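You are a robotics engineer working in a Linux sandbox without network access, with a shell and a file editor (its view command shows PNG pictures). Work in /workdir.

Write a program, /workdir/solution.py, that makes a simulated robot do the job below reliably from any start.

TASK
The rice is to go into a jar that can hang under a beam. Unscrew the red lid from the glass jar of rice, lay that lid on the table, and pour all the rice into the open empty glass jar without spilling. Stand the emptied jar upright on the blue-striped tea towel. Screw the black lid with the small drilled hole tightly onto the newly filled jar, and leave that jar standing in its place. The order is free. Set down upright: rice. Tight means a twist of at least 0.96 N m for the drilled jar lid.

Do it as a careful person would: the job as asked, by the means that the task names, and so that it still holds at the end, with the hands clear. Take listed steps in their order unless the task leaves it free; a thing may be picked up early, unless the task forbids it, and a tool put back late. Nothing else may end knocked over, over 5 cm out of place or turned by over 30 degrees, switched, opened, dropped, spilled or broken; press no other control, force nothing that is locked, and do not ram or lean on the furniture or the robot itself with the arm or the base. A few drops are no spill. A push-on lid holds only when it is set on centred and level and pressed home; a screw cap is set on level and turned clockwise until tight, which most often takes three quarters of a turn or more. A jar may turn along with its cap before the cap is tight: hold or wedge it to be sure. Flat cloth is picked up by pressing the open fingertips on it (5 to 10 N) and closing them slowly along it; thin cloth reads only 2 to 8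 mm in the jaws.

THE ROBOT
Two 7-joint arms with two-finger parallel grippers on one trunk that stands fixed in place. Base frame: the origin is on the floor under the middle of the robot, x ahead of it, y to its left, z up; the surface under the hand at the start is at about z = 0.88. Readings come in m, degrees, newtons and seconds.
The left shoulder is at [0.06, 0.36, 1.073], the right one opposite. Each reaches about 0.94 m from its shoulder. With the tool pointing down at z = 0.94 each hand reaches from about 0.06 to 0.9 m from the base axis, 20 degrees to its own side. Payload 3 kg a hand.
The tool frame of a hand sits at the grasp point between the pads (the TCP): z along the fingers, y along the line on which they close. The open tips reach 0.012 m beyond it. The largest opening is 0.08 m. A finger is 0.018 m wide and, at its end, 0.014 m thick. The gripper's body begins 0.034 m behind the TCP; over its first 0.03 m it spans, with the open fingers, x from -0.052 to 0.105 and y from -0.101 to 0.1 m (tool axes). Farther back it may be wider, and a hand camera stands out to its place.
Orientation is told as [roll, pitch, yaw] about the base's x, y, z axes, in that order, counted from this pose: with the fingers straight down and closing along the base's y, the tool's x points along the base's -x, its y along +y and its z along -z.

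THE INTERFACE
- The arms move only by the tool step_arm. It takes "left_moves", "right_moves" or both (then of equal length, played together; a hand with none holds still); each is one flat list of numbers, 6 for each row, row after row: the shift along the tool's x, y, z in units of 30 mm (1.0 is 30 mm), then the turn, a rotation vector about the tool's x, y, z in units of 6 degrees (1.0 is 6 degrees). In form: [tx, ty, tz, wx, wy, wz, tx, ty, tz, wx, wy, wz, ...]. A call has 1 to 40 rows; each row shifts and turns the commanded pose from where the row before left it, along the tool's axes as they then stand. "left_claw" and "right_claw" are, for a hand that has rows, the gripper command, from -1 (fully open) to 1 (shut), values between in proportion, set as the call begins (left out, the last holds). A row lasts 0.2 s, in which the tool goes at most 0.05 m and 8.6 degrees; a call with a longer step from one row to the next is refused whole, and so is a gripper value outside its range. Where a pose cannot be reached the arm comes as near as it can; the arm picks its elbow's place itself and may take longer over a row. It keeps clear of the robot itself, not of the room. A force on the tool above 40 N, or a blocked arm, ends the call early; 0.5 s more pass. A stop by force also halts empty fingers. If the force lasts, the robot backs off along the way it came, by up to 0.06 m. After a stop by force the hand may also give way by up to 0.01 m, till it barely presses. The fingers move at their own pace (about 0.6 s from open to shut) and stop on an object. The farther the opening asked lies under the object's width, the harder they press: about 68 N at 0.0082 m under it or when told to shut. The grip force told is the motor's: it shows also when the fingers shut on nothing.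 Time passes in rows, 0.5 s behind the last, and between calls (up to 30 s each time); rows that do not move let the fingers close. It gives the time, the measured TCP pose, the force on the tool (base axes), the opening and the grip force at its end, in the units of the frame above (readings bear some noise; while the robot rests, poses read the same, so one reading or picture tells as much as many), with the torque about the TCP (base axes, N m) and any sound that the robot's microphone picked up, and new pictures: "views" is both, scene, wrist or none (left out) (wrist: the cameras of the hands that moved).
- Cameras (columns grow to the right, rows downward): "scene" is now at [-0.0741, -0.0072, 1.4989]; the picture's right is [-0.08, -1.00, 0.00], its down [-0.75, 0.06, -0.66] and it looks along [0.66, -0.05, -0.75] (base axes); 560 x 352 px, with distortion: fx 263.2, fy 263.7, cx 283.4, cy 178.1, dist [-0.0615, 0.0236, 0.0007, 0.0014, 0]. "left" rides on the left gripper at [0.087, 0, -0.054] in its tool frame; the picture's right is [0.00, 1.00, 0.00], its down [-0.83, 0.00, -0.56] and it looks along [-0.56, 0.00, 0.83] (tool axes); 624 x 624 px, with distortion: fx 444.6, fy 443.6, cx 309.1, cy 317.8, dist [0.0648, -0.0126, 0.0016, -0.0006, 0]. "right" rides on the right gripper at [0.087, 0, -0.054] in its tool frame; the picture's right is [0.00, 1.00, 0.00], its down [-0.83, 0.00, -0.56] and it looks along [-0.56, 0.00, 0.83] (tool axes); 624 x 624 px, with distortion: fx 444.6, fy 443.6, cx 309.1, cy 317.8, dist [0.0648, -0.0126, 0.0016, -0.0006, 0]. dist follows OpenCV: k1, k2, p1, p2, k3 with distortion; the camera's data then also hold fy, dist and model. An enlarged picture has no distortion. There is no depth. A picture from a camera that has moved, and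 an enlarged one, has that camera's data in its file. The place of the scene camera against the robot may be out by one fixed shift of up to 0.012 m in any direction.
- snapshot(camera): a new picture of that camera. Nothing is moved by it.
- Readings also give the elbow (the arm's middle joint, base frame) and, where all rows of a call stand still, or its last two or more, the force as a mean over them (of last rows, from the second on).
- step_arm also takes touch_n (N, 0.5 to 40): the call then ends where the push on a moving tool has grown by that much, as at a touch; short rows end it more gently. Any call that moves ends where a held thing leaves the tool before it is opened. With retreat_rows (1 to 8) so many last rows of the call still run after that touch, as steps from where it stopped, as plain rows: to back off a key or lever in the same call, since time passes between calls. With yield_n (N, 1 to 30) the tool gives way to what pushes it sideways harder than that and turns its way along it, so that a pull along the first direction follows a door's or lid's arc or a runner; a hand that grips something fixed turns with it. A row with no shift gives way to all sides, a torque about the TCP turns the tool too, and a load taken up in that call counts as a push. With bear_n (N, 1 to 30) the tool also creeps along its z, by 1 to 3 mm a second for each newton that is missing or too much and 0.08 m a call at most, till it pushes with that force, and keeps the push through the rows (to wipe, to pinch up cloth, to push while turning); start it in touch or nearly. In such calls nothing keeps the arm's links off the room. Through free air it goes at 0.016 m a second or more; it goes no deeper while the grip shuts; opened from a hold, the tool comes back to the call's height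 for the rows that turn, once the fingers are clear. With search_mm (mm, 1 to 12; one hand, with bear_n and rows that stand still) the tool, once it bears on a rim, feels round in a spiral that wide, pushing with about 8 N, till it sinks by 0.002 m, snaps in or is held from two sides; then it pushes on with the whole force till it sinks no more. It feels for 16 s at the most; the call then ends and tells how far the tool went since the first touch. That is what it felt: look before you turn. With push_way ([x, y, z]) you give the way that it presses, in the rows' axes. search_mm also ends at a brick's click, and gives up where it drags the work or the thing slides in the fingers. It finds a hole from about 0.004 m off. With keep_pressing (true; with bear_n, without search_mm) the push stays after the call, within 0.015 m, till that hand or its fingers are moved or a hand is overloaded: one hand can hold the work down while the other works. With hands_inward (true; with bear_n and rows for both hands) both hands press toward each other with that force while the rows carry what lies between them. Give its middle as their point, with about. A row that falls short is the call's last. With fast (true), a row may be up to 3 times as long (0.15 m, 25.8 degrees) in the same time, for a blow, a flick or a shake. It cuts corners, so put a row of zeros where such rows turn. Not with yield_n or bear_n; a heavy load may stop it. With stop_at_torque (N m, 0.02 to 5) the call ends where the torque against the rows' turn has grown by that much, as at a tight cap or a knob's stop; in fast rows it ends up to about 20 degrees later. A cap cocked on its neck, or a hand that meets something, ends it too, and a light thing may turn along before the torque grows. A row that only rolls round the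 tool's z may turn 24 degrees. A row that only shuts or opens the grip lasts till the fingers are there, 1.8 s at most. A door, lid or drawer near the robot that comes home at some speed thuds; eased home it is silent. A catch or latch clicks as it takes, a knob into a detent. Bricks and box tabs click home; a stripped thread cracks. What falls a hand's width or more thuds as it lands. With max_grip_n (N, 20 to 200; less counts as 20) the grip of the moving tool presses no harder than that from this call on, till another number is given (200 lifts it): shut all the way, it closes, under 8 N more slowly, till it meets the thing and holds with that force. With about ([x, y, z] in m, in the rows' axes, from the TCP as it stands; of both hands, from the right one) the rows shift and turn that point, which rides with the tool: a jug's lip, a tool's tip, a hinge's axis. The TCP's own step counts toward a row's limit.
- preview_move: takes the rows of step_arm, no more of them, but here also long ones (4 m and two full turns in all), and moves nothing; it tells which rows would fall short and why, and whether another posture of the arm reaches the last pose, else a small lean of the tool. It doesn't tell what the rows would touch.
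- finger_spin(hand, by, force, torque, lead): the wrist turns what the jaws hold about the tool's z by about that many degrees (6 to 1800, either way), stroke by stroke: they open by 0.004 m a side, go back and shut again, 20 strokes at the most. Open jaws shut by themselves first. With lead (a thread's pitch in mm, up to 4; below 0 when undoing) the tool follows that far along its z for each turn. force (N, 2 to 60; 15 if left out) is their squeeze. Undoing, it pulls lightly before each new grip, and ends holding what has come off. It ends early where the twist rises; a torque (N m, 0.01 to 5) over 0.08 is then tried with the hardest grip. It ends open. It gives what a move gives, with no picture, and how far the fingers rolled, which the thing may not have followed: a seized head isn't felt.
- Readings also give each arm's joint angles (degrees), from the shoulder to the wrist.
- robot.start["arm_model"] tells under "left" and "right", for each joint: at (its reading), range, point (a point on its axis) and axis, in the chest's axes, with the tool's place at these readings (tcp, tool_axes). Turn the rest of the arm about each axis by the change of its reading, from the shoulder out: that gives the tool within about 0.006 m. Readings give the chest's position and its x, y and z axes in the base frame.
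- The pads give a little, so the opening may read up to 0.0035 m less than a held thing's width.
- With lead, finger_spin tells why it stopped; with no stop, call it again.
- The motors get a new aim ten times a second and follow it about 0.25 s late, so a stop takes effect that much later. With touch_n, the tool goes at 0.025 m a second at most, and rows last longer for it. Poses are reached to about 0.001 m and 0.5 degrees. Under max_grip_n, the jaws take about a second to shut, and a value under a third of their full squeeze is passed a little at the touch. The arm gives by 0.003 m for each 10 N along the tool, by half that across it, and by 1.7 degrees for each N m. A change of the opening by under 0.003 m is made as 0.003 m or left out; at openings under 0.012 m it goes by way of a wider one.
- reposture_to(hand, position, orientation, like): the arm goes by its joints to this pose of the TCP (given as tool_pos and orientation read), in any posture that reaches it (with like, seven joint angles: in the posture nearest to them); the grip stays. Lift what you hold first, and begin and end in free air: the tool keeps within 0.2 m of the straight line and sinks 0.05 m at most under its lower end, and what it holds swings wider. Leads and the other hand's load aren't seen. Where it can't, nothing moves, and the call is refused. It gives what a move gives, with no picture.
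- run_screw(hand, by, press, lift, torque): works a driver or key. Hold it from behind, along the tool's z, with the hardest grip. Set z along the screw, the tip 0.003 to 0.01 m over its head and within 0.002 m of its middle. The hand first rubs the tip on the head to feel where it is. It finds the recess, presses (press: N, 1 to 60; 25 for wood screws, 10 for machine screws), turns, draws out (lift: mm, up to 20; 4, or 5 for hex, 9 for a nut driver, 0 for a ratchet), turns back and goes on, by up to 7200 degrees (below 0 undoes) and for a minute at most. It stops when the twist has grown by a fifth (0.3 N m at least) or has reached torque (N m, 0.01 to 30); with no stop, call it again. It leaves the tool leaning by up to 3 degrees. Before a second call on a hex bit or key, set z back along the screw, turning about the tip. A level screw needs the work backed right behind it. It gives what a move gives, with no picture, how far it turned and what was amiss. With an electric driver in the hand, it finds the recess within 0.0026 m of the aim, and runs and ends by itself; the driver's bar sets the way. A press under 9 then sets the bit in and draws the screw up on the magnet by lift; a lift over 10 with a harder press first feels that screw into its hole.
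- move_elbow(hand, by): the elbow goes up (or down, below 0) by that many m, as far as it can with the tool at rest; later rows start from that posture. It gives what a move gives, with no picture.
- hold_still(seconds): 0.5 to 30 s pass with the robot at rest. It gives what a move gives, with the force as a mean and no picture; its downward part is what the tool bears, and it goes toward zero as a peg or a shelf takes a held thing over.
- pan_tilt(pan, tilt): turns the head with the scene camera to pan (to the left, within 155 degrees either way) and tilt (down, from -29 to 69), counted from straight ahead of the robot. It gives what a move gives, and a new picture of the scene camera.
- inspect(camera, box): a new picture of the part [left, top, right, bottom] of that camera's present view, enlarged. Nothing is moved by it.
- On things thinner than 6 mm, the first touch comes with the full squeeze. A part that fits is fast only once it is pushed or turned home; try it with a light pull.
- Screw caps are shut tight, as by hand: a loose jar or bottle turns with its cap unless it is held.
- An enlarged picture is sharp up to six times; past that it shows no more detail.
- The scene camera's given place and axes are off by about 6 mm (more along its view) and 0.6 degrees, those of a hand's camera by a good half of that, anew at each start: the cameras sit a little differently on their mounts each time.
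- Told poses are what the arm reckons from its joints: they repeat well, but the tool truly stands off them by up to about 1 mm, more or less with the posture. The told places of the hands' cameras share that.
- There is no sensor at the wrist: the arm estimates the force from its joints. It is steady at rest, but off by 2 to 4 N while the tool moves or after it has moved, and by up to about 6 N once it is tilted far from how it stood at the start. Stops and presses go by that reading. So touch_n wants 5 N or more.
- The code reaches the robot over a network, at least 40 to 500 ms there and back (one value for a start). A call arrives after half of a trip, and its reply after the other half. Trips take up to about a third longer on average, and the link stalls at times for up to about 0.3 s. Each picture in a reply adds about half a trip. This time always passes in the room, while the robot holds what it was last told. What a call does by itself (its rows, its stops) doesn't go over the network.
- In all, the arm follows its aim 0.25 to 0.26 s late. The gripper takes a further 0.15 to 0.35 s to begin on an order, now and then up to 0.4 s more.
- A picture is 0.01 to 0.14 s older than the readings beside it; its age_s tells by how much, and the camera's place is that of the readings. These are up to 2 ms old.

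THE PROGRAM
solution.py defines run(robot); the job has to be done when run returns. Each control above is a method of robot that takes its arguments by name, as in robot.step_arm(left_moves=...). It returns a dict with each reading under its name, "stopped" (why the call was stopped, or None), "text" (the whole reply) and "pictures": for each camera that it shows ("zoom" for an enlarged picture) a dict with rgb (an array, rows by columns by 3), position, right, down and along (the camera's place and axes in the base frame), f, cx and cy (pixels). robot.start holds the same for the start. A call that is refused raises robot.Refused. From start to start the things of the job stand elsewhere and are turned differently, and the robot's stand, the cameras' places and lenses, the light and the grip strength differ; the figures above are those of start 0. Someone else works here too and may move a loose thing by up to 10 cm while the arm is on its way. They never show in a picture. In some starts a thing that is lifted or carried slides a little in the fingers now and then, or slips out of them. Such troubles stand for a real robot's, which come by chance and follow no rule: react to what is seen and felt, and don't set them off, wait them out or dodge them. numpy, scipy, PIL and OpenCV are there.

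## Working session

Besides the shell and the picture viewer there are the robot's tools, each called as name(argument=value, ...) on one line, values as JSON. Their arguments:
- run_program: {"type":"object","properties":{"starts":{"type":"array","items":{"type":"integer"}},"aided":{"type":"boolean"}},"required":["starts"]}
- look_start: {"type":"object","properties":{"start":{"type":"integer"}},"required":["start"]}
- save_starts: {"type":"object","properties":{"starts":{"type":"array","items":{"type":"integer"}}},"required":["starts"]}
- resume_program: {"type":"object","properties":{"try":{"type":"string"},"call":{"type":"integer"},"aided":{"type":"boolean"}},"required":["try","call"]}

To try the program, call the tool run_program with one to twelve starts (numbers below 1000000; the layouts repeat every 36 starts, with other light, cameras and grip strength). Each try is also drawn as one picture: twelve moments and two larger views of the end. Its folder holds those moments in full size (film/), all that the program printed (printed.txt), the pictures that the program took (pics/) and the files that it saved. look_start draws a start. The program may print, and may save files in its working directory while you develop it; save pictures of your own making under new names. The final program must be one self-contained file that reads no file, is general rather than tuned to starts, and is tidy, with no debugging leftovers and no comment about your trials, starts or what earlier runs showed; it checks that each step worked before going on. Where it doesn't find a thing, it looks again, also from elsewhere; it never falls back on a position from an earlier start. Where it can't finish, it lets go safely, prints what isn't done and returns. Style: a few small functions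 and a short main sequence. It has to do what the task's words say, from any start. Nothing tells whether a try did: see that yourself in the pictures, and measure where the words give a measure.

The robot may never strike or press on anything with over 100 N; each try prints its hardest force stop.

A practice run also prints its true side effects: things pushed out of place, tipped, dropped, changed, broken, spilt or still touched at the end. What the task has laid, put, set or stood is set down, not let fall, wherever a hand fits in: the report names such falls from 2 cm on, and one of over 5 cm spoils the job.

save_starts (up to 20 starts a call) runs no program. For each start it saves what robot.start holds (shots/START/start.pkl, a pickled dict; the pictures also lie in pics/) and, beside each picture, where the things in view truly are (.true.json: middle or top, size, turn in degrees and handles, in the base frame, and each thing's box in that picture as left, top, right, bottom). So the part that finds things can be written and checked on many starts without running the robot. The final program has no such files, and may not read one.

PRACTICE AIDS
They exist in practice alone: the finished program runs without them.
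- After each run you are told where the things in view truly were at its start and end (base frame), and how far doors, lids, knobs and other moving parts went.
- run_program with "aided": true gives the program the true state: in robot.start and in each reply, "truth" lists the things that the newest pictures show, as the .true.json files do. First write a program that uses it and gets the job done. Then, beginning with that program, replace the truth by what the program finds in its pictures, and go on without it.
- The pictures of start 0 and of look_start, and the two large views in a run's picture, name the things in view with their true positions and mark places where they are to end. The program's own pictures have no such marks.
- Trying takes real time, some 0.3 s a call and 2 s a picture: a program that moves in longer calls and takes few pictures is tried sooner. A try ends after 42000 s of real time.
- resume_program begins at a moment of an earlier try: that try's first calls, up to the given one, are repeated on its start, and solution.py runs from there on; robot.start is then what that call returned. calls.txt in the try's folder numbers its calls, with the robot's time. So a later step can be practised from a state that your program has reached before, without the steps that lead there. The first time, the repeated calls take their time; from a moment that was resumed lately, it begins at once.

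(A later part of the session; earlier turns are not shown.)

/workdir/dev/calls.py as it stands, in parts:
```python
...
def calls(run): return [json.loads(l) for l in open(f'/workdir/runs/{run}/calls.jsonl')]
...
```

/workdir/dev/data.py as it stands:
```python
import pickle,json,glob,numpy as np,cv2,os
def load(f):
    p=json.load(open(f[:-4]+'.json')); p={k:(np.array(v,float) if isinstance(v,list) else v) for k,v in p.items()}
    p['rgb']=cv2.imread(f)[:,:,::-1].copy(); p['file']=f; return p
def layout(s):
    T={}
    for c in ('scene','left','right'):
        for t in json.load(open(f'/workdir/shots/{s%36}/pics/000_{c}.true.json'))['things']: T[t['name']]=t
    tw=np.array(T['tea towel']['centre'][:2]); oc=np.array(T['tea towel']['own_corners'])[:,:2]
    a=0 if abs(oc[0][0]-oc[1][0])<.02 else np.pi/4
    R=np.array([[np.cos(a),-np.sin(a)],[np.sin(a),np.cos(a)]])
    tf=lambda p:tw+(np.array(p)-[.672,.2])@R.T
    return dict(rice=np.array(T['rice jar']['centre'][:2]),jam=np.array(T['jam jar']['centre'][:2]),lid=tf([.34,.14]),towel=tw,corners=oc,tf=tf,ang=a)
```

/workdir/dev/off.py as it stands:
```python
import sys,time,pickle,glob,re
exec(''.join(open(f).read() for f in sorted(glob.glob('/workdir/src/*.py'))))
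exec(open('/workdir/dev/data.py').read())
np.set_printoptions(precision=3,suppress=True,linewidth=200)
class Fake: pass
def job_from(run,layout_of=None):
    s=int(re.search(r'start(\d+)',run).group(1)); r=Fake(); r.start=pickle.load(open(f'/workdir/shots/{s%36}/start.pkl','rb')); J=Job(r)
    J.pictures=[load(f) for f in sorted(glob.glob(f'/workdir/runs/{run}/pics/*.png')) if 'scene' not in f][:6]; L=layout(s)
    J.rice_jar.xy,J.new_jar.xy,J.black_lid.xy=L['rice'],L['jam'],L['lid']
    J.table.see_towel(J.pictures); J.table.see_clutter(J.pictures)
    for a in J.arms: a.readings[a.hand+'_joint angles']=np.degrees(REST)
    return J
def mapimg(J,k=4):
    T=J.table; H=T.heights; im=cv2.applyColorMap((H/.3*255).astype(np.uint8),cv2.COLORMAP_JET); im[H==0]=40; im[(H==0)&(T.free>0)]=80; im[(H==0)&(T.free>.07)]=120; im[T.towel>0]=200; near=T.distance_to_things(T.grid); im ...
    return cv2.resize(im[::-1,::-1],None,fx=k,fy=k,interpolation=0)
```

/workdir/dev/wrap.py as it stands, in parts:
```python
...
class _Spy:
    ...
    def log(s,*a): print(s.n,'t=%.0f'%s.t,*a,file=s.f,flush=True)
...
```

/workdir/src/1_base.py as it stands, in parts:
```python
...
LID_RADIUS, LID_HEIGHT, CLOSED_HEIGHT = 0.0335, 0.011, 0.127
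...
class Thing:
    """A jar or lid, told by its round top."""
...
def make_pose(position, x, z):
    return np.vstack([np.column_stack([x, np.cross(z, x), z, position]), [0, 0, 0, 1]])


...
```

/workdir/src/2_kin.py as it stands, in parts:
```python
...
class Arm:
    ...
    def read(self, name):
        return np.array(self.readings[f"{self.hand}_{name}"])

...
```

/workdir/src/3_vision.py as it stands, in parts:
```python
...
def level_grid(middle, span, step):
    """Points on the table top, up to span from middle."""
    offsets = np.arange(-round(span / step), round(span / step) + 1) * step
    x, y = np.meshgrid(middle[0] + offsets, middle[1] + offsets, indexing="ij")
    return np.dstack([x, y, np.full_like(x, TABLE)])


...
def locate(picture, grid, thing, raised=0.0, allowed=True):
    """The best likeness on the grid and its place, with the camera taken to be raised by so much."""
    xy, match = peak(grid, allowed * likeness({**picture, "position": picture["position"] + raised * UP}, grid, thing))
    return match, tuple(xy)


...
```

```bash
cd /workdir && cat > dev/cal.py <<'E'
"""replay every calibration of the given runs"""
exec(open('/workdir/dev/off.py').read())
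import json
def snaps_of(run):
    C=[json.loads(l) for l in open(run+'/calls.jsonl')]; pics=[p for p in sorted(glob.glob(run+'/pics/*.png')) if '/000' not in p]; out=[]; last=None
    for c in C:
        if 'left_orientation' in c: last=c
        if c['name']=='snapshot':
            h=c['args']['camera']; R=Rotation.from_euler('xyz',last[h+'_orientation'],degrees=True).as_matrix()
            out.append(dict(n=c['n'],hand=h,pose=make_pose(last[h+'_tool_pos'],-R[:,0],-R[:,2]),file=pics[len(out)],truth={t['name']:t for t in c.get('truth',[])}))
    return out
def calibrations(run):
    S=snaps_of(run)
    for m in re.finditer(r'^(\d+) t=\d+ calibrate (\w+) (.*?) *$',open(run+'/log.txt').read(),re.M):
        s=[x for x in S if x['n']>int(m[1])][1:5]
        name='drilled jar lid' if 'black' in m[3] else 'rice jar'; T=[x['truth'][name] for x in s if name in x['truth']]
        th=Thing(m[3],'black' if 'black' in m[3] else 'red',LID_HEIGHT if 'black' in m[3] else CLOSED_HEIGHT,np.array(T[0]['centre'][:2]))
        yield m[2],th,s
if __name__=='__main__':
  for run in sys.argv[1:]:
    for hand,th,s in calibrations('runs/'+run):
        pics=[load(x['file']) for x in s]; terms=np.vstack([np.hstack([np.eye(2),x['pose'][:2,:2]]) for x in s]); g=level_grid(th.xy,.07,.0005); print(run,hand,th.name,[x['file'][-13:-4] for x in s])
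        for z in np.arange(-.016,.017,.004):
            ms,ps=zip(*(locate(p,g,th,z) for p in pics)); a=np.linalg.lstsq(terms,np.hstack(ps),rcond=None)[0]; r=(terms@a-np.hstack(ps))*1e3
            print('  %3.0f'%(z*1e3),np.round(ms,2),'miss %.1f'%np.linalg.norm(r),'err',np.round((a[:2]-th.xy)*1e3,1),'e',np.round(a[2:]*1e3,1),'seen(tool)',*[np.round((np.array(p)-th.xy)@x['pose'][:2,:2]*1e3,1) for p,x in zip(ps,s)])
E
python3 dev/cal.py 031_start49 | head -20; python3 dev/cal.py 031_start54 | sed -n 11,20p
```

```text
031_start49 left black lid ['/058_left', '/060_left', '/063_left', '/065_left']
  -16 [0.44 0.47 0.45 0.37] miss 7.8 err [ 2.1 -3.4] e [ 6.7 -1.7] seen(tool) [ 0.8 -1.3] [8.  3.5] [1.4 1.5] [11. -0.]
  -12 [0.49 0.49 0.49 0.4 ] miss 5.5 err [ 1.2 -1.5] e [ 6.9 -0.6] seen(tool) [ 3.7 -1.3] [6.5 1.5] [4.6 2. ] [10.8  0.7]
   -8 [0.6  0.59 0.56 0.54] miss 3.7 err [ 0.9 -0.9] e [3.7 0.4] seen(tool) [ 1.8 -0.1] [3.5 1.5] [2.1 1.7] [6.4 2.1]
   -4 [0.61 0.6  0.57 0.56] miss 2.4 err [ 1.1 -0.9] e [0.6 0. ] seen(tool) [-1.1 -0.1] [1. 1.] [-0.4  1.4] [2.4 2.1]
    0 [0.68 0.67 0.6  0.62] miss 0.9 err [ 0.5 -1.5] e [-2.   0.2] seen(tool) [-3.3 -0.2] [-1.5  1.5] [-2.9  1. ] [-3.5  2. ]
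    4 [0.52 0.52 0.46 0.58] miss 2.6 err [-0.  -1.8] e [-4.   0.2] seen(tool) [-4.9 -0.5] [-3.5  1.5] [-4.7  0.9] [-7.7  1.6]
    8 [0.38 0.37 0.34 0.37] miss 5.8 err [-1.6 -3.4] e [-3.3 -0.1] seen(tool) [-3.6 -2.7] [-3.5  2. ] [-5.9 -1.3] [-11.3   2.5]
   12 [0.36 0.34 0.31 0.32] miss 7.4 err [-2. -5.] e [-2.9  0.7] seen(tool) [-4.3 -2.5] [-3.   4.5] [-7.5 -2.1] [-12.7   5.1]
   16 [0.33 0.32 0.3  0.29] miss 10.0 err [-1.4 -6. ] e [-3.3 -1. ] seen(tool) [-4.8 -2.8] [-1.   3.5] [-9.3 -3.3] [-15.7   3.9]
031_start49 right black lid ['077_right', '079_right', '082_right', '084_right']
  -16 [0.48 0.46 0.46 0.35] miss 13.7 err [-0.1 -3.2] e [ 8.4 -0.6] seen(tool) [5.9 1.2] [ 7.2 -0.4] [ 7.  -1.9] [23.  -0.9]
  -12 [0.51 0.51 0.52 0.35] miss 11.1 err [-0.9 -4.2] e [ 5.  -1.6] seen(tool) [3.2 1.6] [ 5.5 -2.6] [ 5.5 -1.5] [18.5 -1.4]
   -8 [0.57 0.57 0.56 0.4 ] miss 5.7 err [-0.6 -1.3] e [ 2.5 -1.8] seen(tool) [ 1.1 -1.2] [ 2.1 -1.7] [ 2. -1.] [ 8.5 -1.5]
   -4 [0.61 0.59 0.59 0.43] miss 3.9 err [-0.6 -0.8] e [ 0.4 -1.8] seen(tool) [-0.7 -1.3] [ 0.3 -1.5] [ 0. -1.] [ 4.5 -1.5]
    0 [0.64 0.61 0.52 0.42] miss 3.0 err [-0.8 -0.8] e [-3.3 -1.6] seen(tool) [-4.1 -1.1] [-3.  -1.8] [-3.5 -1. ] [0. 0.]
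    4 [0.67 0.61 0.51 0.36] miss 1.3 err [-0.6 -0.5] e [-5. -2.] seen(tool) [-5.5 -1.5] [-4.6 -2.1] [-5.  -1.5] [-3.5 -1. ]
    8 [0.54 0.46 0.39 0.33] miss 2.7 err [-0.6  0.3] e [-7.4 -2. ] seen(tool) [-7.3 -1.6] [-6.4 -2. ] [-7.  -1.6] [-10.   -1.1]
   12 [0.41 0.36 0.33 0.29] miss 4.6 err [-0.3 -1.7] e [-9.9 -1. ] seen(tool) [-7.9 -0.7] [-9.1 -4.2] [-7.   1.9] [-10.5  -0.1]
   16 [0.36 0.33 0.3  0.29] miss 2.5 err [-0.5 -2. ] e [-6.9 -1.7] seen(tool) [-6.9  1.1] [-5.  -2.3] [-5.5 -3. ] [-4. -1.]
031_start54 right black lid ['086_right', '089_right', '092_right', '094_right']
  -16 [0.5  0.57 0.54 0.36] miss 5.5 err [-1.1 -1. ] e [10.1 -0.8] seen(tool) [ 9.5 -0.5] [ 9.1 -1.3] [ 9.9 -1.1] [16.2 -1. ]
  -12 [0.53 0.61 0.59 0.38] miss 3.2 err [-1.4 -0.9] e [ 7.6 -0.7] seen(tool) [8. 0.] [ 7.5 -2. ] [ 7.9 -0.6] [11.9 -0.6]
   -8 [0.5  0.67 0.63 0.38] miss 3.0 err [-0.8 -0.5] e [ 4.6 -0.9] seen(tool) [ 4.5 -0.5] [ 4.4 -1.4] [ 4.7 -0.1] [ 8.  -1.7]
   -4 [0.46 0.63 0.57 0.36] miss 1.2 err [-0.6 -0.2] e [ 3. -1.] seen(tool) [ 3.  -0.5] [ 3.3 -1.3] [ 3.2 -0.4] [ 4.4 -1.5]
    0 [0.37 0.46 0.39 0.32] miss 0.5 err [0.3 0.6] e [ 1.9 -1.9] seen(tool) [ 1.5 -2. ] [ 2.2 -1.3] [ 1.4 -1.5] [ 1.  -1.7]
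    4 [0.33 0.38 0.32 0.31] miss 4.0 err [-0.6  2.4] e [ 1.2 -4. ] seen(tool) [-0.5 -3. ] [ 3.6 -2.7] [ 2.3 -1. ] [-2.8 -2.2]
    8 [0.29 0.34 0.3  0.29] miss 6.7 err [-0.8  3.4] e [ 0.2 -4.8] seen(tool) [-2.5 -4. ] [ 3.  -2.9] [ 3.2 -0.4] [-5.9 -1.7]
   12 [0.28 0.32 0.3  0.28] miss 9.9 err [-0.   0.6] e [-0.7 -2.1] seen(tool) [ 1.5 -1. ] [ 2.  -3.5] [ 2.1 -0.5] [-9.3 -1.9]
   16 [0.27 0.31 0.29 0.27] miss 12.6 err [-2.9 -0.3] e [-5.3 -0.7] seen(tool) [-2.5  5.5] [ 1.2 -3. ] [1.1 0.1] [-12.9  -1.7]
```

```bash
cd /workdir; ls; wc -l src/*.py
```

```text
__pycache__
dev
pics
runs
shots
solution.py
src
start0
  153 src/1_base.py
  162 src/2_kin.py
  214 src/3_vision.py
  159 src/4_plan.py
  379 src/5_job.py
 1067 total
```

```bash
cd /workdir; cat src/1_base.py src/2_kin.py
```

```text
"""Refill the rice into the empty jar, close that jar and stand the emptied one on the towel.

One hand holds a jar from the side while the other looks and works from above.
Poses are 4x4 matrices in the base frame, heights are counted from the table top,
and headings are degrees about the vertical.
"""
import contextlib
import copy
import warnings
from collections import namedtuple
from dataclasses import dataclass
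from itertools import islice

import cv2
import numpy as np
from scipy import ndimage
from scipy.spatial.distance import cdist
from scipy.spatial.transform import Rotation

TABLE = 0.88
JAR_RADIUS, JAR_HEIGHT, RIM_RADIUS = 0.036, 0.125, 0.030
LID_RADIUS, LID_HEIGHT, CLOSED_HEIGHT = 0.0335, 0.011, 0.127
HOLD_HEIGHT = 0.062     # where the side hand takes a jar
HOLD_SHORT = 0.004      # its TCP stays this far short of the jar's axis
LOOK_HEIGHT = 0.14      # TCP over a thing while the hand camera measures it
STANDOFF = 0.07         # the side hand comes down this far behind a jar
CARRY_LIFT = 0.04
TILTS = list(range(0, 166, 15))
LAST_LOOK = 5           # so many of those tilts are safe before the rice runs
LID_GRIP = 0.128        # TCP height for twisting a lid on a jar
EASY_PLACE = (0.42, -0.1)
ATTEMPTS = 4
STROKE = 28             # degrees each way that the two hands leave each other for twisting
SURE = 0.44             # the likeness from which a thing counts as seen
TIGHT = 1.4             # N m, with a reserve over the 0.96 asked
REST = np.radians([-25, -12, 0, 92, 0, 100, -115])      # hand high at its side, camera looking inward
LOOKOUTS = np.radians([[50, -46, 0, 116, 0, 110, 50], [35, -15, 0, 92, 0, 105, 5]])
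UP = np.array([0.0, 0.0, 1.0])


class Trouble(Exception):
    """A step did not work."""


@dataclass(eq=False)
class Thing:
    """A jar or lid, told by its round top."""
    name: str
    colour: str             # "red", "black" or "glass"
    top: float
    xy: np.ndarray = None   # None while it does not stand on the table


# ---------------------------------------------------------------- poses

def towards(heading):
    return np.array([np.cos(np.radians(heading)), np.sin(np.radians(heading)), 0.0])


def heading_of(way):
    return np.degrees(np.arctan2(way[1], way[0]))


def make_pose(position, x, z):
    return np.vstack([np.column_stack([x, np.cross(z, x), z, position]), [0, 0, 0, 1]])


def from_above(xy, height, heading):
    """Fingers down, with the hand camera on the side of the heading."""
    return make_pose([*xy, TABLE + height], towards(heading), -UP)


def from_side(xy, heading, lift=0.0, back=0.0):
    """Fingers level along the heading, camera on top, round a jar at xy."""
    way = towards(heading)
    return make_pose([*xy, TABLE + HOLD_HEIGHT + lift] - (HOLD_SHORT + back) * way, UP, way)


def shifted(pose, by):
    moved = pose.copy()
    moved[:3, 3] += by
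    return moved


def height_of(pose):
    return pose[2, 3] - TABLE


def at_height(pose, height):
    return shifted(pose, (height - height_of(pose)) * UP)


def placed(pose, xy, height, turn):
    """The pose turned about the vertical and brought to another place."""
    spin = Rotation.from_euler("z", turn, degrees=True).as_matrix()
    return make_pose([*xy, TABLE + height], spin @ pose[:3, 0], spin @ pose[:3, 2])


def drawing_back(pose):
    """Poses that take an open hand off a thing: back along the fingers, then up."""
    back = shifted(pose, -STANDOFF * pose[:3, 2])
    return [back, at_height(back, max(height_of(back) + 0.07, 0.22))]


def looking_round(pose):
    """Poses that show the thing under a hand from other sides and from farther back."""
    return [*(placed(pose, pose[:2, 3], height_of(pose), turn) for turn in (60, -60, 0)), shifted(pose, 0.12 * pose[:3, 0])]


def pouring(xy, heading, side, tilt, slid=0.0):
    """Side hand rolled so that its jar, which has slid down by so much, tips into the jar at xy."""
    way, angle = towards(heading + 90 * side), np.radians(tilt)
    before = np.interp(tilt, [0, 45, 75, 135, 165], [0.075, 0.035, 0.016, 0.014, 0.02])
    over = np.interp(tilt, [0, 45, 75, 105, 135, 165], [CARRY_LIFT, 0.035, 0.018, 0.009, 0.009, 0.022])
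    axis = UP * np.cos(angle) + way * np.sin(angle)
    to_lip = (JAR_HEIGHT - HOLD_HEIGHT - slid) * axis + LID_RADIUS * (way * np.cos(angle) - UP * np.sin(angle))
    lip = [*xy, TABLE + JAR_HEIGHT + over] - before * way
    return make_pose(lip - to_lip - HOLD_SHORT * towards(heading), axis, towards(heading))


def tipping(pose, xy, tilts, slid=0.0):
    """Pouring poses at these tilts for a hand that has come beside the jar at xy."""
    side = -np.sign(pose[:2, 1] @ (xy - pose[:2, 3]))
    return [pouring(xy, heading_of(pose[:3, 2]), side, tilt, slid) for tilt in tilts]


def spin_between(first, last):
    return Rotation.from_matrix(last[..., :3, :3] @ np.swapaxes(first[..., :3, :3], -1, -2)).as_rotvec()


def blend(first, last, share):
    """The pose, or poses, that share of the way from first to last."""
    poses = first + share * (last - first)
    poses[..., :3, :3] = Rotation.from_rotvec(share * spin_between(first, last)).as_matrix() @ first[..., :3, :3]
    return poses


def shares(first, last, reach, turn):
    """Even shares of the way from first to last, in steps of at most reach m and turn degrees."""
    length = np.linalg.norm((last - first)[..., :3, 3], axis=-1).max()
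    angle = np.degrees(np.linalg.norm(spin_between(first, last), axis=-1).max())
    count = int(max(length / reach, angle / turn)) + 1
    return np.arange(1, count + 1) / count


def ways(first, last):
    """Legs that rise, cross over and sink to the last pose: straight, round either side, or higher up."""
    across = towards(heading_of((last - first)[:3, 3]) + 90)
    for aside, higher in ((0, 0), (-0.12, 0), (0.12, 0), (0, 0.11)):
        start, end = (at_height(pose, max(height_of(first), height_of(last)) + higher) for pose in (first, last))
        yield [start, *(shifted(blend(start, end, share), aside * across) for share in (0.3, 0.7)), end, last]


# ---------------------------------------------------------------- arm model

CAMERA = (0.087, 0, -0.054)
# Balls (x, y, z, radius) in the tool frame that cover the hand, and a jar held in it.
HAND = np.array(
    [(0, y, z, 0.03) for y in (-0.072, -0.025, 0.025, 0.072) for z in (-0.062, -0.092)]
    + [(0, y, z, 0.012) for y in (-0.047, 0.047) for z in (0, -0.02)]
    + [(0, 0, z, 0.046) for z in (-0.15, -0.2, -0.245)]
    + [(-0.027, 0, -0.076, 0.025), (0, -0.055, -0.125, 0.035), (0, 0.06, -0.125, 0.025),
       (0.094, 0, -0.064, 0.021), (0.055, 0, -0.068, 0.015)])
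NOTHING = np.zeros((0, 4))
# Ways to hold a thing: the TCP's height while it stands on the table, and the balls that cover it.
Grip = namedtuple("Grip", "height balls")
BY_SIDE = Grip(HOLD_HEIGHT, np.array([(x, 0, HOLD_SHORT, JAR_RADIUS) for x in (-0.035, 0, 0.035)]))
BY_NECK = Grip(0.117, np.array([(0, 0, z, JAR_RADIUS) for z in (0.02, 0.055, 0.09)]))
BY_EDGE = Grip(0.012, np.array([(x, 0, 0.003, 0.012) for x in (-0.025, 0.025)]))


class Linkage:
    """Kinematics of one arm, for many postures (rows of seven angles, radians) at once."""

    def __init__(self, model, chest):
        self.zero, self.limits = np.radians(model["at"]), np.radians(model["range"]).T
        self.points = np.add(model["point"], chest)
        self.axes = model["axis"] / np.linalg.norm(model["axis"], axis=1, keepdims=True)
        self.tool = make_pose(np.add(model["tcp"], chest), *np.array(model["tool_axes"])[::2])

    def forward(self, postures):
        """The tool poses, and a point and the axis of each joint."""
        frame, points, axes = np.tile(np.eye(4), (len(postures), 1, 1)), [], []
        for point, axis, angle in zip(self.points, self.axes, (postures - self.zero).T):
            points.append(frame[:, :3, :3] @ point + frame[:, :3, 3])
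            axes.append(frame[:, :3, :3] @ axis)
            joint = np.tile(np.eye(4), (len(postures), 1, 1))
            joint[:, :3, :3] = Rotation.from_rotvec(np.outer(angle, axis)).as_matrix()
            joint[:, :3, 3] = point - joint[:, :3, :3] @ point
            frame = frame @ joint
        return frame @ self.tool, np.stack(points, 1), np.stack(axes, 1)

    def follow(self, postures, goals, rounds):
        """Go to the goal poses by the least joint motion, as the arm does; and which got there."""
        for _ in range(rounds):
            poses, points, axes = self.forward(postures)
            miss = np.hstack([(goals - poses)[:, :3, 3], 0.3 * spin_between(poses, goals)])
            rates = np.concatenate([np.cross(axes, poses[:, None, :3, 3] - points), 0.3 * axes], 2)
            damped = rates.transpose(0, 2, 1) @ rates + 1e-4 * np.eye(6)
            change = (rates @ np.linalg.solve(damped, miss[..., None]))[..., 0]
            change /= np.maximum(1, np.abs(change).max(1, keepdims=True) / 0.4)
            postures = np.clip(postures + change, *self.limits)
        return postures, np.abs(miss).max(1) < 0.002

    def balls(self, postures, load=NOTHING):
        """Balls (x, y, z, radius) that cover the arm, from the shoulder out, and its load."""
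        poses, points, axes = self.forward(postures)
        shoulder, upper, elbow, wrist = (points[:, joint] for joint in (1, 2, 3, 5))
        forearm = axes[:, 4] * np.sum(axes[:, 4] * (elbow - wrist), 1, keepdims=True)
        links = [(shoulder + k * axes[:, 1], 0.07) for k in (-0.065, 0, 0.065)]
        links += [(shoulder + k * (upper - shoulder), 0.07) for k in (0.25, 0.5, 0.75, 1)]
        links += [(elbow + k * axes[:, 3], 0.068) for k in (-0.05, 0.05)]
        links += [(wrist + k * forearm, 0.065) for k in (0.9, 0.7, 0.5)]
        links += [(wrist + k * forearm - 0.075 * axes[:, 5], 0.055) for k in (0.4, 0.2, 0)]
        links += [(wrist, 0.06)]
        arm = np.stack([np.column_stack([centre, np.full(len(centre), r)]) for centre, r in links], 1)
        hand = np.tile(np.vstack([HAND, load]), (len(postures), 1, 1))
        hand[..., :3] = hand[..., :3] @ poses[:, :3, :3].transpose(0, 2, 1) + poses[:, None, :3, 3]
        return np.concatenate([arm, hand], 1)


class Arm:
    """One arm with its gripper and camera."""

    def __init__(self, robot, hand, readings):
        self.robot, self.hand, self.readings = robot, hand, readings
        self.links = Linkage(readings["arm_model"][hand], readings["chest position"])
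        self.camera_error = np.zeros(3)     # along the tool's axes
        self.camera_doubt = 0.008           # how far it may still be off along z
        self.load = self.grip = None        # the thing that it carries, and how

    def read(self, name):
        return np.array(self.readings[f"{self.hand}_{name}"])

    @property
    def pose(self):
        axes = Rotation.from_euler("xyz", self.read("orientation"), degrees=True).as_matrix()
        return make_pose(self.read("tool_pos"), -axes[:, 0], -axes[:, 2])

    @property
    def posture(self):
        return np.radians(self.read("joint angles"))

    @property
    def holds(self):
        """Whether the jaws are shut on something as wide as a jar or a lid."""
        return 0.055 < self.read("width") < 0.075

    def call(self, control, **arguments):
        """Run a control; return whether it ended at the touch or torque that was asked for."""
        reply = getattr(self.robot, control)(**arguments)
        self.readings.update(reply)
        stop = reply["stopped"] or ("out of reach" if "out of reach" in reply["text"] else "")
        if self.load and (not self.holds or "left the tool" in stop):
            lost, self.load = self.load, None
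            raise Trouble(f"the {lost.name} slipped out of the hand")
        if stop and "asked" not in stop:
            raise Trouble(f"the {self.hand} arm did not get through: {stop}")
        return bool(stop)

    def step(self, rows, **options):
        return any(self.call("step_arm", **{f"{self.hand}_moves": np.ravel(rows[i:i + 40]).tolist()}, **options)
                   for i in range(0, len(rows), 40))

    def move(self, *goals, reach=0.02, turn=5, **options):
        """Go straight from pose to pose, by at most reach m and turn degrees a row."""
        poses = [self.pose]
        for goal in goals:
            poses += [blend(poses[-1], goal, share) for share in shares(poses[-1], goal, reach, turn)]
        changes = np.linalg.inv(poses[:-1]) @ poses[1:]
        turns = Rotation.from_matrix(changes[:, :3, :3]).as_rotvec(degrees=True)
        return self.step(np.hstack([changes[:, :3, 3] / 0.03, turns / 6]), **options)

    def jaws(self, shut):
        if not shut:
            self.load = None
        self.step(np.zeros((5, 6)), **{f"{self.hand}_claw": 1 if shut else -1})
        if shut and not self.holds:
            raise Trouble(f"the {self.hand} hand shut on nothing")

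    def seat(self):
        """Feel round with the lid in the jaws till it sinks over the jar's neck."""
        with contextlib.suppress(Trouble):
            self.step(np.zeros((5, 6)), bear_n=10, search_mm=5)

    def touch_down(self, height):
        """Sink until something stops the hand, as expected with the TCP at about this height."""
        for _ in range(6):
            before = self.pose
            if not self.move(at_height(before, height - 0.012), reach=0.003, touch_n=6):
                break
            if height_of(before) - height_of(self.pose) < 0.0015:
                return
        raise Trouble(f"the {self.hand} hand felt nothing under it")

    def travel(self, goal, room):
        """Go by the joints to a posture, straight or by way of a higher one, whichever is clearest."""
        here, middle = self.posture, (self.posture + goal) / 2
        vias = [middle + np.radians([0, -lean, 0, -lean, 0, 0, 0]) for lean in (0, 12, 25)] + [REST, *LOOKOUTS]
        via = min(vias, key=lambda via: room.risk(np.vstack([np.linspace(here, via, 15), np.linspace(via, goal, 15)])))
        for first, last in ((here, via), (via, goal)):
            for posture in np.linspace(first, last, int(np.abs(last - first).max() / 0.8) + 2)[1:]:
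                poses = self.links.forward(np.linspace(self.posture, posture, 5)[1:])[0]
                angles = Rotation.from_matrix(poses[-1, :3, :3] * [-1, 1, -1]).as_euler("xyz", degrees=True)
                try:
                    self.call("reposture_to", hand=self.hand, position=poses[-1, :3, 3].tolist(),
                              orientation=angles.tolist(), like=np.degrees(posture).tolist())
                except self.robot.Refused:
                    self.move(*poses)

    def picture(self):
        picture = self.robot.snapshot(camera=self.hand)["pictures"][self.hand]
        return {**picture, "position": picture["position"] - self.pose[:3, :3] @ self.camera_error}
```

```bash
cd /workdir; cat src/3_vision.py src/4_plan.py
```

```text
# ---------------------------------------------------------------- vision

# The circles that show on each kind of thing: (radius, depth under its top, weight).
LID_CIRCLES = [(0.0328, 0, 0.75), (0.034, LID_HEIGHT, 0.25)]
JAR_CIRCLES = [(0.0285, 0, 0.3), (0.0308, 0, 0.3), (0.0345, 0.027, 0.3), (0.035, JAR_HEIGHT, 0.1)]


def level_grid(middle, span, step):
    """Points on the table top, up to span from middle."""
    offsets = np.arange(-round(span / step), round(span / step) + 1) * step
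    x, y = np.meshgrid(middle[0] + offsets, middle[1] + offsets, indexing="ij")
    return np.dstack([x, y, np.full_like(x, TABLE)])


def colours_at(picture, points):
    """The picture's colours at a grid of points, and which of the points it shows."""
    rays = points - picture["position"]
    depth = np.maximum(rays @ picture["along"], 1e-3)
    x, y = rays @ picture["right"] / depth, rays @ picture["down"] / depth
    k1, k2, p1, p2, _ = picture.get("dist", np.zeros(5))
    square = np.minimum(x * x + y * y, 3)
    bend = 1 + k1 * square + k2 * square ** 2
    column = picture["cx"] + picture["f"] * (x * bend + 2 * p1 * x * y + p2 * (square + 2 * x * x))
    row = picture["cy"] + picture.get("fy", picture["f"]) * (y * bend + 2 * p2 * x * y + p1 * (square + 2 * y * y))
    rgb = picture["rgb"].astype(np.float32)
    shown = (column > 0) & (row > 0) & (column < rgb.shape[1] - 1) & (row < rgb.shape[0] - 1)
    return cv2.remap(rgb, column.astype(np.float32), row.astype(np.float32), cv2.INTER_LINEAR,
                     borderMode=cv2.BORDER_REPLICATE), shown


def circle_match(picture, grid, radius):
    """For each grid point, how well the edges round it follow a circle (0 to 1)."""
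    step = np.linalg.norm(grid[0, 1] - grid[0, 0])
    colours, shown = colours_at(picture, grid)
    light = cv2.GaussianBlur(np.log(colours + 12), (0, 0), 0.8)
    slope = np.gradient(light, axis=0) + 1j * np.gradient(light, axis=1)
    edges = shown * (slope ** 2).sum(2) / ((np.abs(slope) ** 2).sum(2) + 0.04 ** 2)
    reach = int(radius / step) + 3
    row, column = np.mgrid[-reach:reach + 1, -reach:reach + 1]
    band = np.exp(-0.5 * (np.hypot(row, column) - radius / step) ** 2)
    circle = band / band.sum() * np.exp(2j * np.arctan2(column, row))
    return cv2.filter2D(edges.real, -1, circle.real) + cv2.filter2D(edges.imag, -1, circle.imag)


def likeness(picture, grid, thing):
    """For each grid point, how much it looks as if the thing stood there."""
    circles = JAR_CIRCLES if thing.colour == "glass" else LID_CIRCLES
    score = sum(weight * circle_match(picture, grid + (thing.top - depth) * UP, radius)
                for radius, depth, weight in circles)
    colours, _ = colours_at(picture, grid + thing.top * UP)
    size = int(0.04 / np.linalg.norm(grid[0, 1] - grid[0, 0]))
    red, green, blue = cv2.split(cv2.blur(colours, (size, size)))
    is_red = red > 1.6 * green
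    is_black = (red < 1.15 * blue) & (green < 100)
    return score * {"red": is_red, "black": is_black, "glass": ~is_red}[thing.colour]


def peak(grid, score):
    best = np.unravel_index(score.argmax(), score.shape)
    return grid[best][:2], score[best]


def locate(picture, grid, thing, raised=0.0, allowed=True):
    """The best likeness on the grid and its place, with the camera taken to be raised by so much."""
    xy, match = peak(grid, allowed * likeness({**picture, "position": picture["position"] + raised * UP}, grid, thing))
    return match, tuple(xy)


def camera_error(pictures, poses, thing):
    """The camera's offset (tool axes) at which pictures from several poses agree on a thing's place."""
    grid, fits = level_grid(thing.xy, 0.07, 0.0005), []
    terms = np.vstack([np.hstack([np.eye(2), pose[:2, :2]]) for pose in poses])
    for raised in np.arange(-0.02, 0.021, 0.002):
        matches, places = zip(*(locate(picture, grid, thing, raised) for picture in pictures))
        answer = np.linalg.lstsq(terms, np.hstack(places), rcond=None)[0]
        miss = np.linalg.norm(terms @ answer - np.hstack(places))
        if miss < 0.004 and min(matches) > SURE:
            fits.append((miss - 0.01 * np.mean(matches), *answer[2:], raised))
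    if not fits:
        raise Trouble(f"the pictures of the {thing.name} do not agree")
    return np.array(min(fits)[1:])


def rim_height(arm):
    """How far above the TCP the rim of the jar in a side hand is, as its own camera sees it."""
    picture, upright = arm.picture(), from_side((0, 0), 0) @ np.linalg.inv(arm.pose)
    picture["position"] = (upright @ [*picture["position"], 1])[:3]
    picture.update({axis: upright[:3, :3] @ picture[axis] for axis in ("right", "down", "along")})
    heights, grid = np.arange(0.04, 0.072, 0.001), level_grid((0, 0), 0.045, 0.0005)
    scores = [circle_match(picture, grid + (HOLD_HEIGHT + height) * UP, RIM_RADIUS)[75:106, 75:106].max() for height in heights]
    return heights[np.argmax(scores)]


def towel_depth(pictures, grid):
    """For each grid point, how far inside the edge of the blue-striped towel it lies."""
    step = np.linalg.norm(grid[0, 1] - grid[0, 0])
    window = np.ones((int(0.03 / step) | 1,) * 2, np.uint8)
    stripes = np.zeros(grid.shape[:2], np.uint8)
    for picture in pictures:
        colours, shown = colours_at(picture, grid)
        red, _, blue = cv2.split(colours)
        between_light = cv2.morphologyEx(red, cv2.MORPH_CLOSE, window) > 1.6 * red + 10
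        stripes |= shown & between_light & (blue > 1.4 * red + 10)
    return inside(hull(largest_part(cv2.dilate(stripes, window, iterations=2) > 0) & (stripes > 0)), step)


def background(picture, grid, sample):
    """The picture above the fingers as two masks: the table's colour at the sample points, and the ground's."""
    light = np.log(cv2.medianBlur(picture["rgb"][:int(0.72 * len(picture["rgb"]))], 9) + 6.0)
    colours, shown = colours_at({**picture, "rgb": light}, grid)
    if not (shown & sample).any():
        return None
    red, green, blue = cv2.split(light - np.median(colours[shown & sample], axis=0))
    table = (np.hypot(red - green, blue - green) < 0.15) & (np.abs(green) < 0.65)
    ground = (red - green > -0.45) & (red - green < -0.02) & (blue - green < -0.08)
    return {**picture, "rgb": np.dstack([table, ground])}


def votes(masks, points):
    """How many of the masks show each point, how many show table behind it, and how many ground."""
    views = [colours_at(mask, points) for mask in masks]
    behind = sum(shown[..., None] & (kinds > 0.5) for kinds, shown in views)
    return sum(shown for _, shown in views), behind[..., 0], behind[..., 1]


def hull(mask):
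    filled = np.zeros(mask.shape, np.uint8)
    if mask.any():
        cv2.fillConvexPoly(filled, cv2.convexHull(cv2.findNonZero(mask.astype(np.uint8))), 1)
    return filled > 0


def largest_part(mask):
    labels, _ = ndimage.label(mask)
    return mask & (labels == np.bincount(labels.ravel(), mask.ravel()).argmax())


def inside(mask, step):
    """How far inside the mask each of its points lies."""
    return ndimage.distance_transform_edt(mask) * step


class Table:
    """What is known of the table: the things of the job, the towel, free places and clutter."""

    MIDDLE, STEP = (0.5, -0.1), 0.01

    def __init__(self, things):
        self.things = things
        self.grid = level_grid(self.MIDDLE, 0.7, self.STEP)
        self.towel = self.free = np.zeros(self.grid.shape[:2])
        self.set_clutter(np.where(self.grid[..., 0] > 0.3, 0.27, 0.13))

    def standing(self, but=()):
        return [thing for thing in self.things if thing.xy is not None and thing not in but]

    def distance_to_things(self, grid, but=()):
        places = [thing.xy for thing in self.standing(but)] + [(np.inf, np.inf)]
        return cdist(grid[..., :2].reshape(-1, 2), places).min(1).reshape(grid.shape[:2])

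    def guesses(self, pictures, thing):
        """The likeliest places of a thing, by the two pictures that show it best."""
        grid = level_grid(self.MIDDLE, 0.5, 0.00125)
        scores = np.sort([ndimage.maximum_filter(likeness(picture, grid, thing), 9) for picture in pictures], 0)
        score = cv2.blur(scores[-2:].mean(0), (7, 7)) * (self.distance_to_things(grid, [thing]) > 0.06)
        for _ in range(3):
            xy, _ = peak(grid, score)
            yield xy
            score *= np.linalg.norm(grid[..., :2] - xy, axis=-1) > 0.06

    def see_towel(self, pictures):
        self.towel = towel_depth(pictures, level_grid(self.MIDDLE, 0.7, self.STEP / 4))[::4, ::4]

    def see_clutter(self, pictures):
        """Anything may stand as high as it can without hiding table or ground that was seen."""
        near = self.distance_to_things(self.grid)
        masks = [background(picture, self.grid, (near > 0.05) & (near < 0.1)) for picture in pictures]
        masks = [mask for mask in masks if mask]
        shown, bare, _ = votes(masks, self.grid)
        self.free = inside(largest_part((bare > 0.5 * shown) | (near < 0.05)), self.STEP)
        hidden = (self.grid[..., 0] > 0.25) & (near > 0.05) & (inside(self.towel == 0, self.STEP) > 0.05)
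        heights = np.zeros(hidden.shape)
        for height in np.arange(0, 0.27, self.STEP):
            shown, bare, ground = votes(masks, self.grid + height * UP)
            hidden &= (shown > 0) & (bare + ground == 0)
            heights += self.STEP * hidden
        self.set_clutter(np.maximum(heights, ndimage.maximum_filter(heights * (heights > 0.2), 11)))

    def set_clutter(self, heights):
        self.heights = heights
        self.space = inside(heights[..., None] <= np.arange(40) * self.STEP, self.STEP)

    def clutter_gap(self, points):
        cells = np.round((points - self.grid[0, 0]) / self.STEP).astype(int)
        return self.space[tuple(np.moveaxis(np.clip(cells, 0, np.array(self.space.shape) - 1), -1, 0))]

    def spots(self, allowed, near, count):
        """Allowed places, well apart, the nearest to a point first."""
        places, chosen = self.grid[allowed][:, :2], []
        for place in places[np.argsort(np.linalg.norm(places - near, axis=1))]:
            if len(chosen) < count and all(np.linalg.norm(place - other) > 0.06 for other in chosen):
                chosen.append(place)
        return chosen

    def free_spots(self, near, count, but=()):
        return self.spots((self.free > 0.07) & (self.distance_to_things(self.grid, but) > 0.13), near, count)

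    def on_towel(self, xy):
        return self.towel[tuple(np.round((xy - self.grid[0, 0, :2]) / self.STEP).astype(int))] > JAR_RADIUS

    def towel_spots(self):
        return self.spots(self.towel > 0.8 * self.towel.max(), (0, 0), 3)


# ---------------------------------------------------------------- planning

FOREARM = 9     # the first ball beyond the elbow
MAST = np.array([(-0.15, 0, z, 0.1) for z in np.arange(1.0, 1.6, 0.1)])
ARM_BASES = np.array([(0.06, y, z, 0.095) for y in (-0.36, 0.36) for z in (0.87, 0.97, 1.07)])
ARM_MARGINS = np.r_[[0.025] * (FOREARM + 7), [0] * len(HAND)]    # the robot keeps these to itself
TWISTING = [(0.002, STROKE), (0.002, -STROKE), (0.04, -STROKE)]


class Room:
    """All that one arm has to keep clear of: the table, what stands on it, and the other arm's balls."""

    def __init__(self, links, table, other, but=()):
        self.links, self.table, self.things = links, table, table.standing(but)
        self.robot = np.vstack([MAST, ARM_BASES, *(other + np.outer(ARM_MARGINS, [0, 0, 0, 1]))])

    def without(self, thing):
        room = copy.copy(self)
        room.things = [other for other in self.things if other is not thing]
        return room

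    def gaps(self, postures, load=NOTHING):
        """The free space round each ball of the forearm, the hand and its load."""
        balls = self.links.balls(postures, load)[:, FOREARM:]
        centres = balls[..., :3]
        gaps = np.minimum(centres[..., 2] - TABLE + 0.012, self.table.clutter_gap(centres))
        for thing in self.things:
            beside = np.linalg.norm(centres[..., :2] - thing.xy, axis=-1) - JAR_RADIUS
            gaps = np.minimum(gaps, np.maximum(beside, centres[..., 2] - TABLE - thing.top) - 0.005)
        apart = cdist(centres.reshape(-1, 3), self.robot[:, :3]) - self.robot[:, 3]
        return np.minimum(gaps, apart.min(1).reshape(gaps.shape)) - balls[..., 3]

    def risk(self, postures):
        """How near things and how long a way through these postures is."""
        if np.any((postures < self.links.limits[0]) | (postures > self.links.limits[1])):
            return np.inf
        length = np.linalg.norm(np.diff(postures, axis=0), axis=1).sum()
        return np.exp(-self.gaps(postures).min(0) / 0.02).sum() + 0.1 * length


@dataclass
class Plan:
    """Legs of tool poses for one arm, with the posture at the end of each."""
    legs: list
    postures: list
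    cost: float = 0.0


def begin(room, poses):
    """Plans that start at one of these poses, in the various postures that reach it."""
    seeds = np.radians([(a, b, 0, 110, c, 110, d) for a, b in ((-40, 30), (20, -20), (20, 30), (80, 0))
                        for c in (-90, 0, 90) for d in (-140, 40)])
    goals = np.repeat(poses, len(seeds), axis=0)
    postures, reached = room.links.follow(np.tile(seeds, (len(poses), 1)), goals, 25)
    clear = reached & (room.gaps(postures).min(1) > 0)
    return [Plan([[goal]], [posture]) for goal, posture in zip(goals[clear], postures[clear])]


def extend(plans, choices, room, load=NOTHING, keep=60):
    """Add each leg of choices(last pose) to each plan; return those that are clear, the best first."""
    tries = [(plan, leg) for plan in plans for leg in choices(plan.legs[-1][-1])]
    if not tries:
        return []
    keys = np.array([[plan.legs[-1][-1], *leg] for plan, leg in tries])
    postures, costs = np.array([plan.postures[-1] for plan, _ in tries]), np.array([plan.cost for plan, _ in tries])
    gaps, spare = room.gaps(postures, load), np.full(postures.shape, np.inf)
    floor = np.minimum(gaps - 0.001, 0)     # what starts too near may come no nearer
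    live, (low, high) = np.arange(len(tries)), room.links.limits
    for first, last in zip(keys.swapaxes(0, 1), keys.swapaxes(0, 1)[1:]):
        for share in shares(first, last, 0.035, 10):
            moved, reached = room.links.follow(postures[live], blend(first[live], last[live], share), 3)
            costs[live] += 0.5 * np.linalg.norm(moved - postures[live], axis=1)
            postures[live] = moved
            gaps[live] = np.minimum(gaps[live], room.gaps(moved, load))
            spare[live] = np.minimum(spare[live], np.minimum(moved - low, high - moved))
            live = live[reached & np.all(gaps[live] > floor[live], axis=1) & (spare[live].min(1) > 0.05)]
            if not len(live):
                return []
    costs += np.exp(-gaps / 0.02).sum(1) + 4 * np.exp(-spare / 0.15).sum(1)
    costs += 10 * np.linalg.norm(np.diff(keys[..., :3, 3], axis=1), axis=-1).sum(1)
    best = {}
    for i in live[np.argsort(costs[live])]:
        plan, leg = tries[i]
        best.setdefault(tuple(np.round(postures[i] / 0.3)), Plan(plan.legs + [leg], plan.postures + [postures[i]], costs[i]))
    return list(best.values())[:keep]


def plan_grasp(room, xy):
    """Plans for taking a jar from the side: come down behind it, then forward."""
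    def approach(pose):
        heading = heading_of(pose[:3, 2])
        return [[from_side(xy, heading, back=STANDOFF), from_side(xy, heading)]]

    return extend(begin(room, [from_side(xy, heading, 0.16, STANDOFF) for heading in range(0, 360, 15)]), approach, room)


def plan_reach(room, thing, stops=((LOOK_HEIGHT, 0),), headings=range(0, 360, 30)):
    """Plans for looking at a thing from above and going on through stops (height over it, turn)."""
    plans = begin(room, [from_above(thing.xy, thing.top + LOOK_HEIGHT, heading) for heading in headings])
    return extend(plans, lambda pose: [[placed(pose, thing.xy, thing.top + up, turn) for up, turn in stops]], room)


def plan_looking_round(room, thing):
    return extend(plan_reach(room, thing), lambda pose: [looking_round(pose)], room)


def plan_pick(room, thing, grip):
    return plan_reach(room, thing, [(grip.height - thing.top, 0)])


def plan_set_down(plans, room, spots, grip):
    """Add two legs: carry the load over one of the spots, and set it down and draw back."""
    def carry(pose):
        return [way for spot in spots for turn in range(-90, 91, 30)
                for way in ways(pose, placed(pose, spot, grip.height + CARRY_LIFT, turn))]

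    def leave(pose):
        down = at_height(pose, grip.height)
        return [[down, *drawing_back(down)]]

    return extend(extend(plans[:30], carry, room, grip.balls, keep=200), leave, room)


def plan_pour(plans, room, xy):
    """Add two legs: carry the held jar beside the one at xy, and tip it over that one and back."""
    def carry(pose):
        return [way for turn in range(-90, 91, 30) for side in (-1, 1)
                for way in ways(pose, pouring(xy, heading_of(pose[:3, 2]) + turn, side, 0))]

    def tip(pose):
        return [tipping(pose, xy, TILTS + TILTS[-2::-1])]

    return extend(extend(plans, carry, room, BY_SIDE.balls, keep=300), tip, room)


def plan_cap(plans, room, jar):
    """Add two legs: carry the held lid to where the hand camera measures a jar, and sink onto that."""
    def carry(pose):
        return [way for turn in range(-90, 91, 30) for way in ways(pose, placed(pose, jar.xy, jar.top + LOOK_HEIGHT, turn))]

    return extend(extend(plans[:30], carry, room, BY_EDGE.balls), lambda pose: [[at_height(pose, LID_GRIP)]], room)


def plan_watch(room, thing, blockers):
    """Plans that start where the hand camera sees most of a thing's top past the blocking balls."""
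    edge = np.array([[*thing.xy, TABLE + thing.top] + RIM_RADIUS * towards(h) for h in range(0, 360, 30)])

    def shown(pose):
        sight = np.linspace(edge, np.tile((pose @ [*CAMERA, 1])[:3], (len(edge), 1)), 20)
        return np.all(np.linalg.norm(sight[:, :, None] - blockers[:, :3], axis=-1) > blockers[:, 3], axis=(0, 2)).mean()

    poses = [from_above(thing.xy + out * towards(heading)[:2], thing.top + height, heading)
             for heading in range(0, 360, 20) for height, out in ((0.15, 0.06), (0.15, 0.14), (0.25, 0.1), (0.25, 0.22), (0.25, 0.33))]
    plans = begin(room, poses)
    for plan in plans:
        plan.cost = 20 * (1 - shown(plan.legs[0][0])) + 4 * np.linalg.norm(plan.legs[0][0][:3, 3] - edge.mean(0))
    return extend([plan for plan in plans if plan.cost < 9], lambda pose: [[pose]], room)
```

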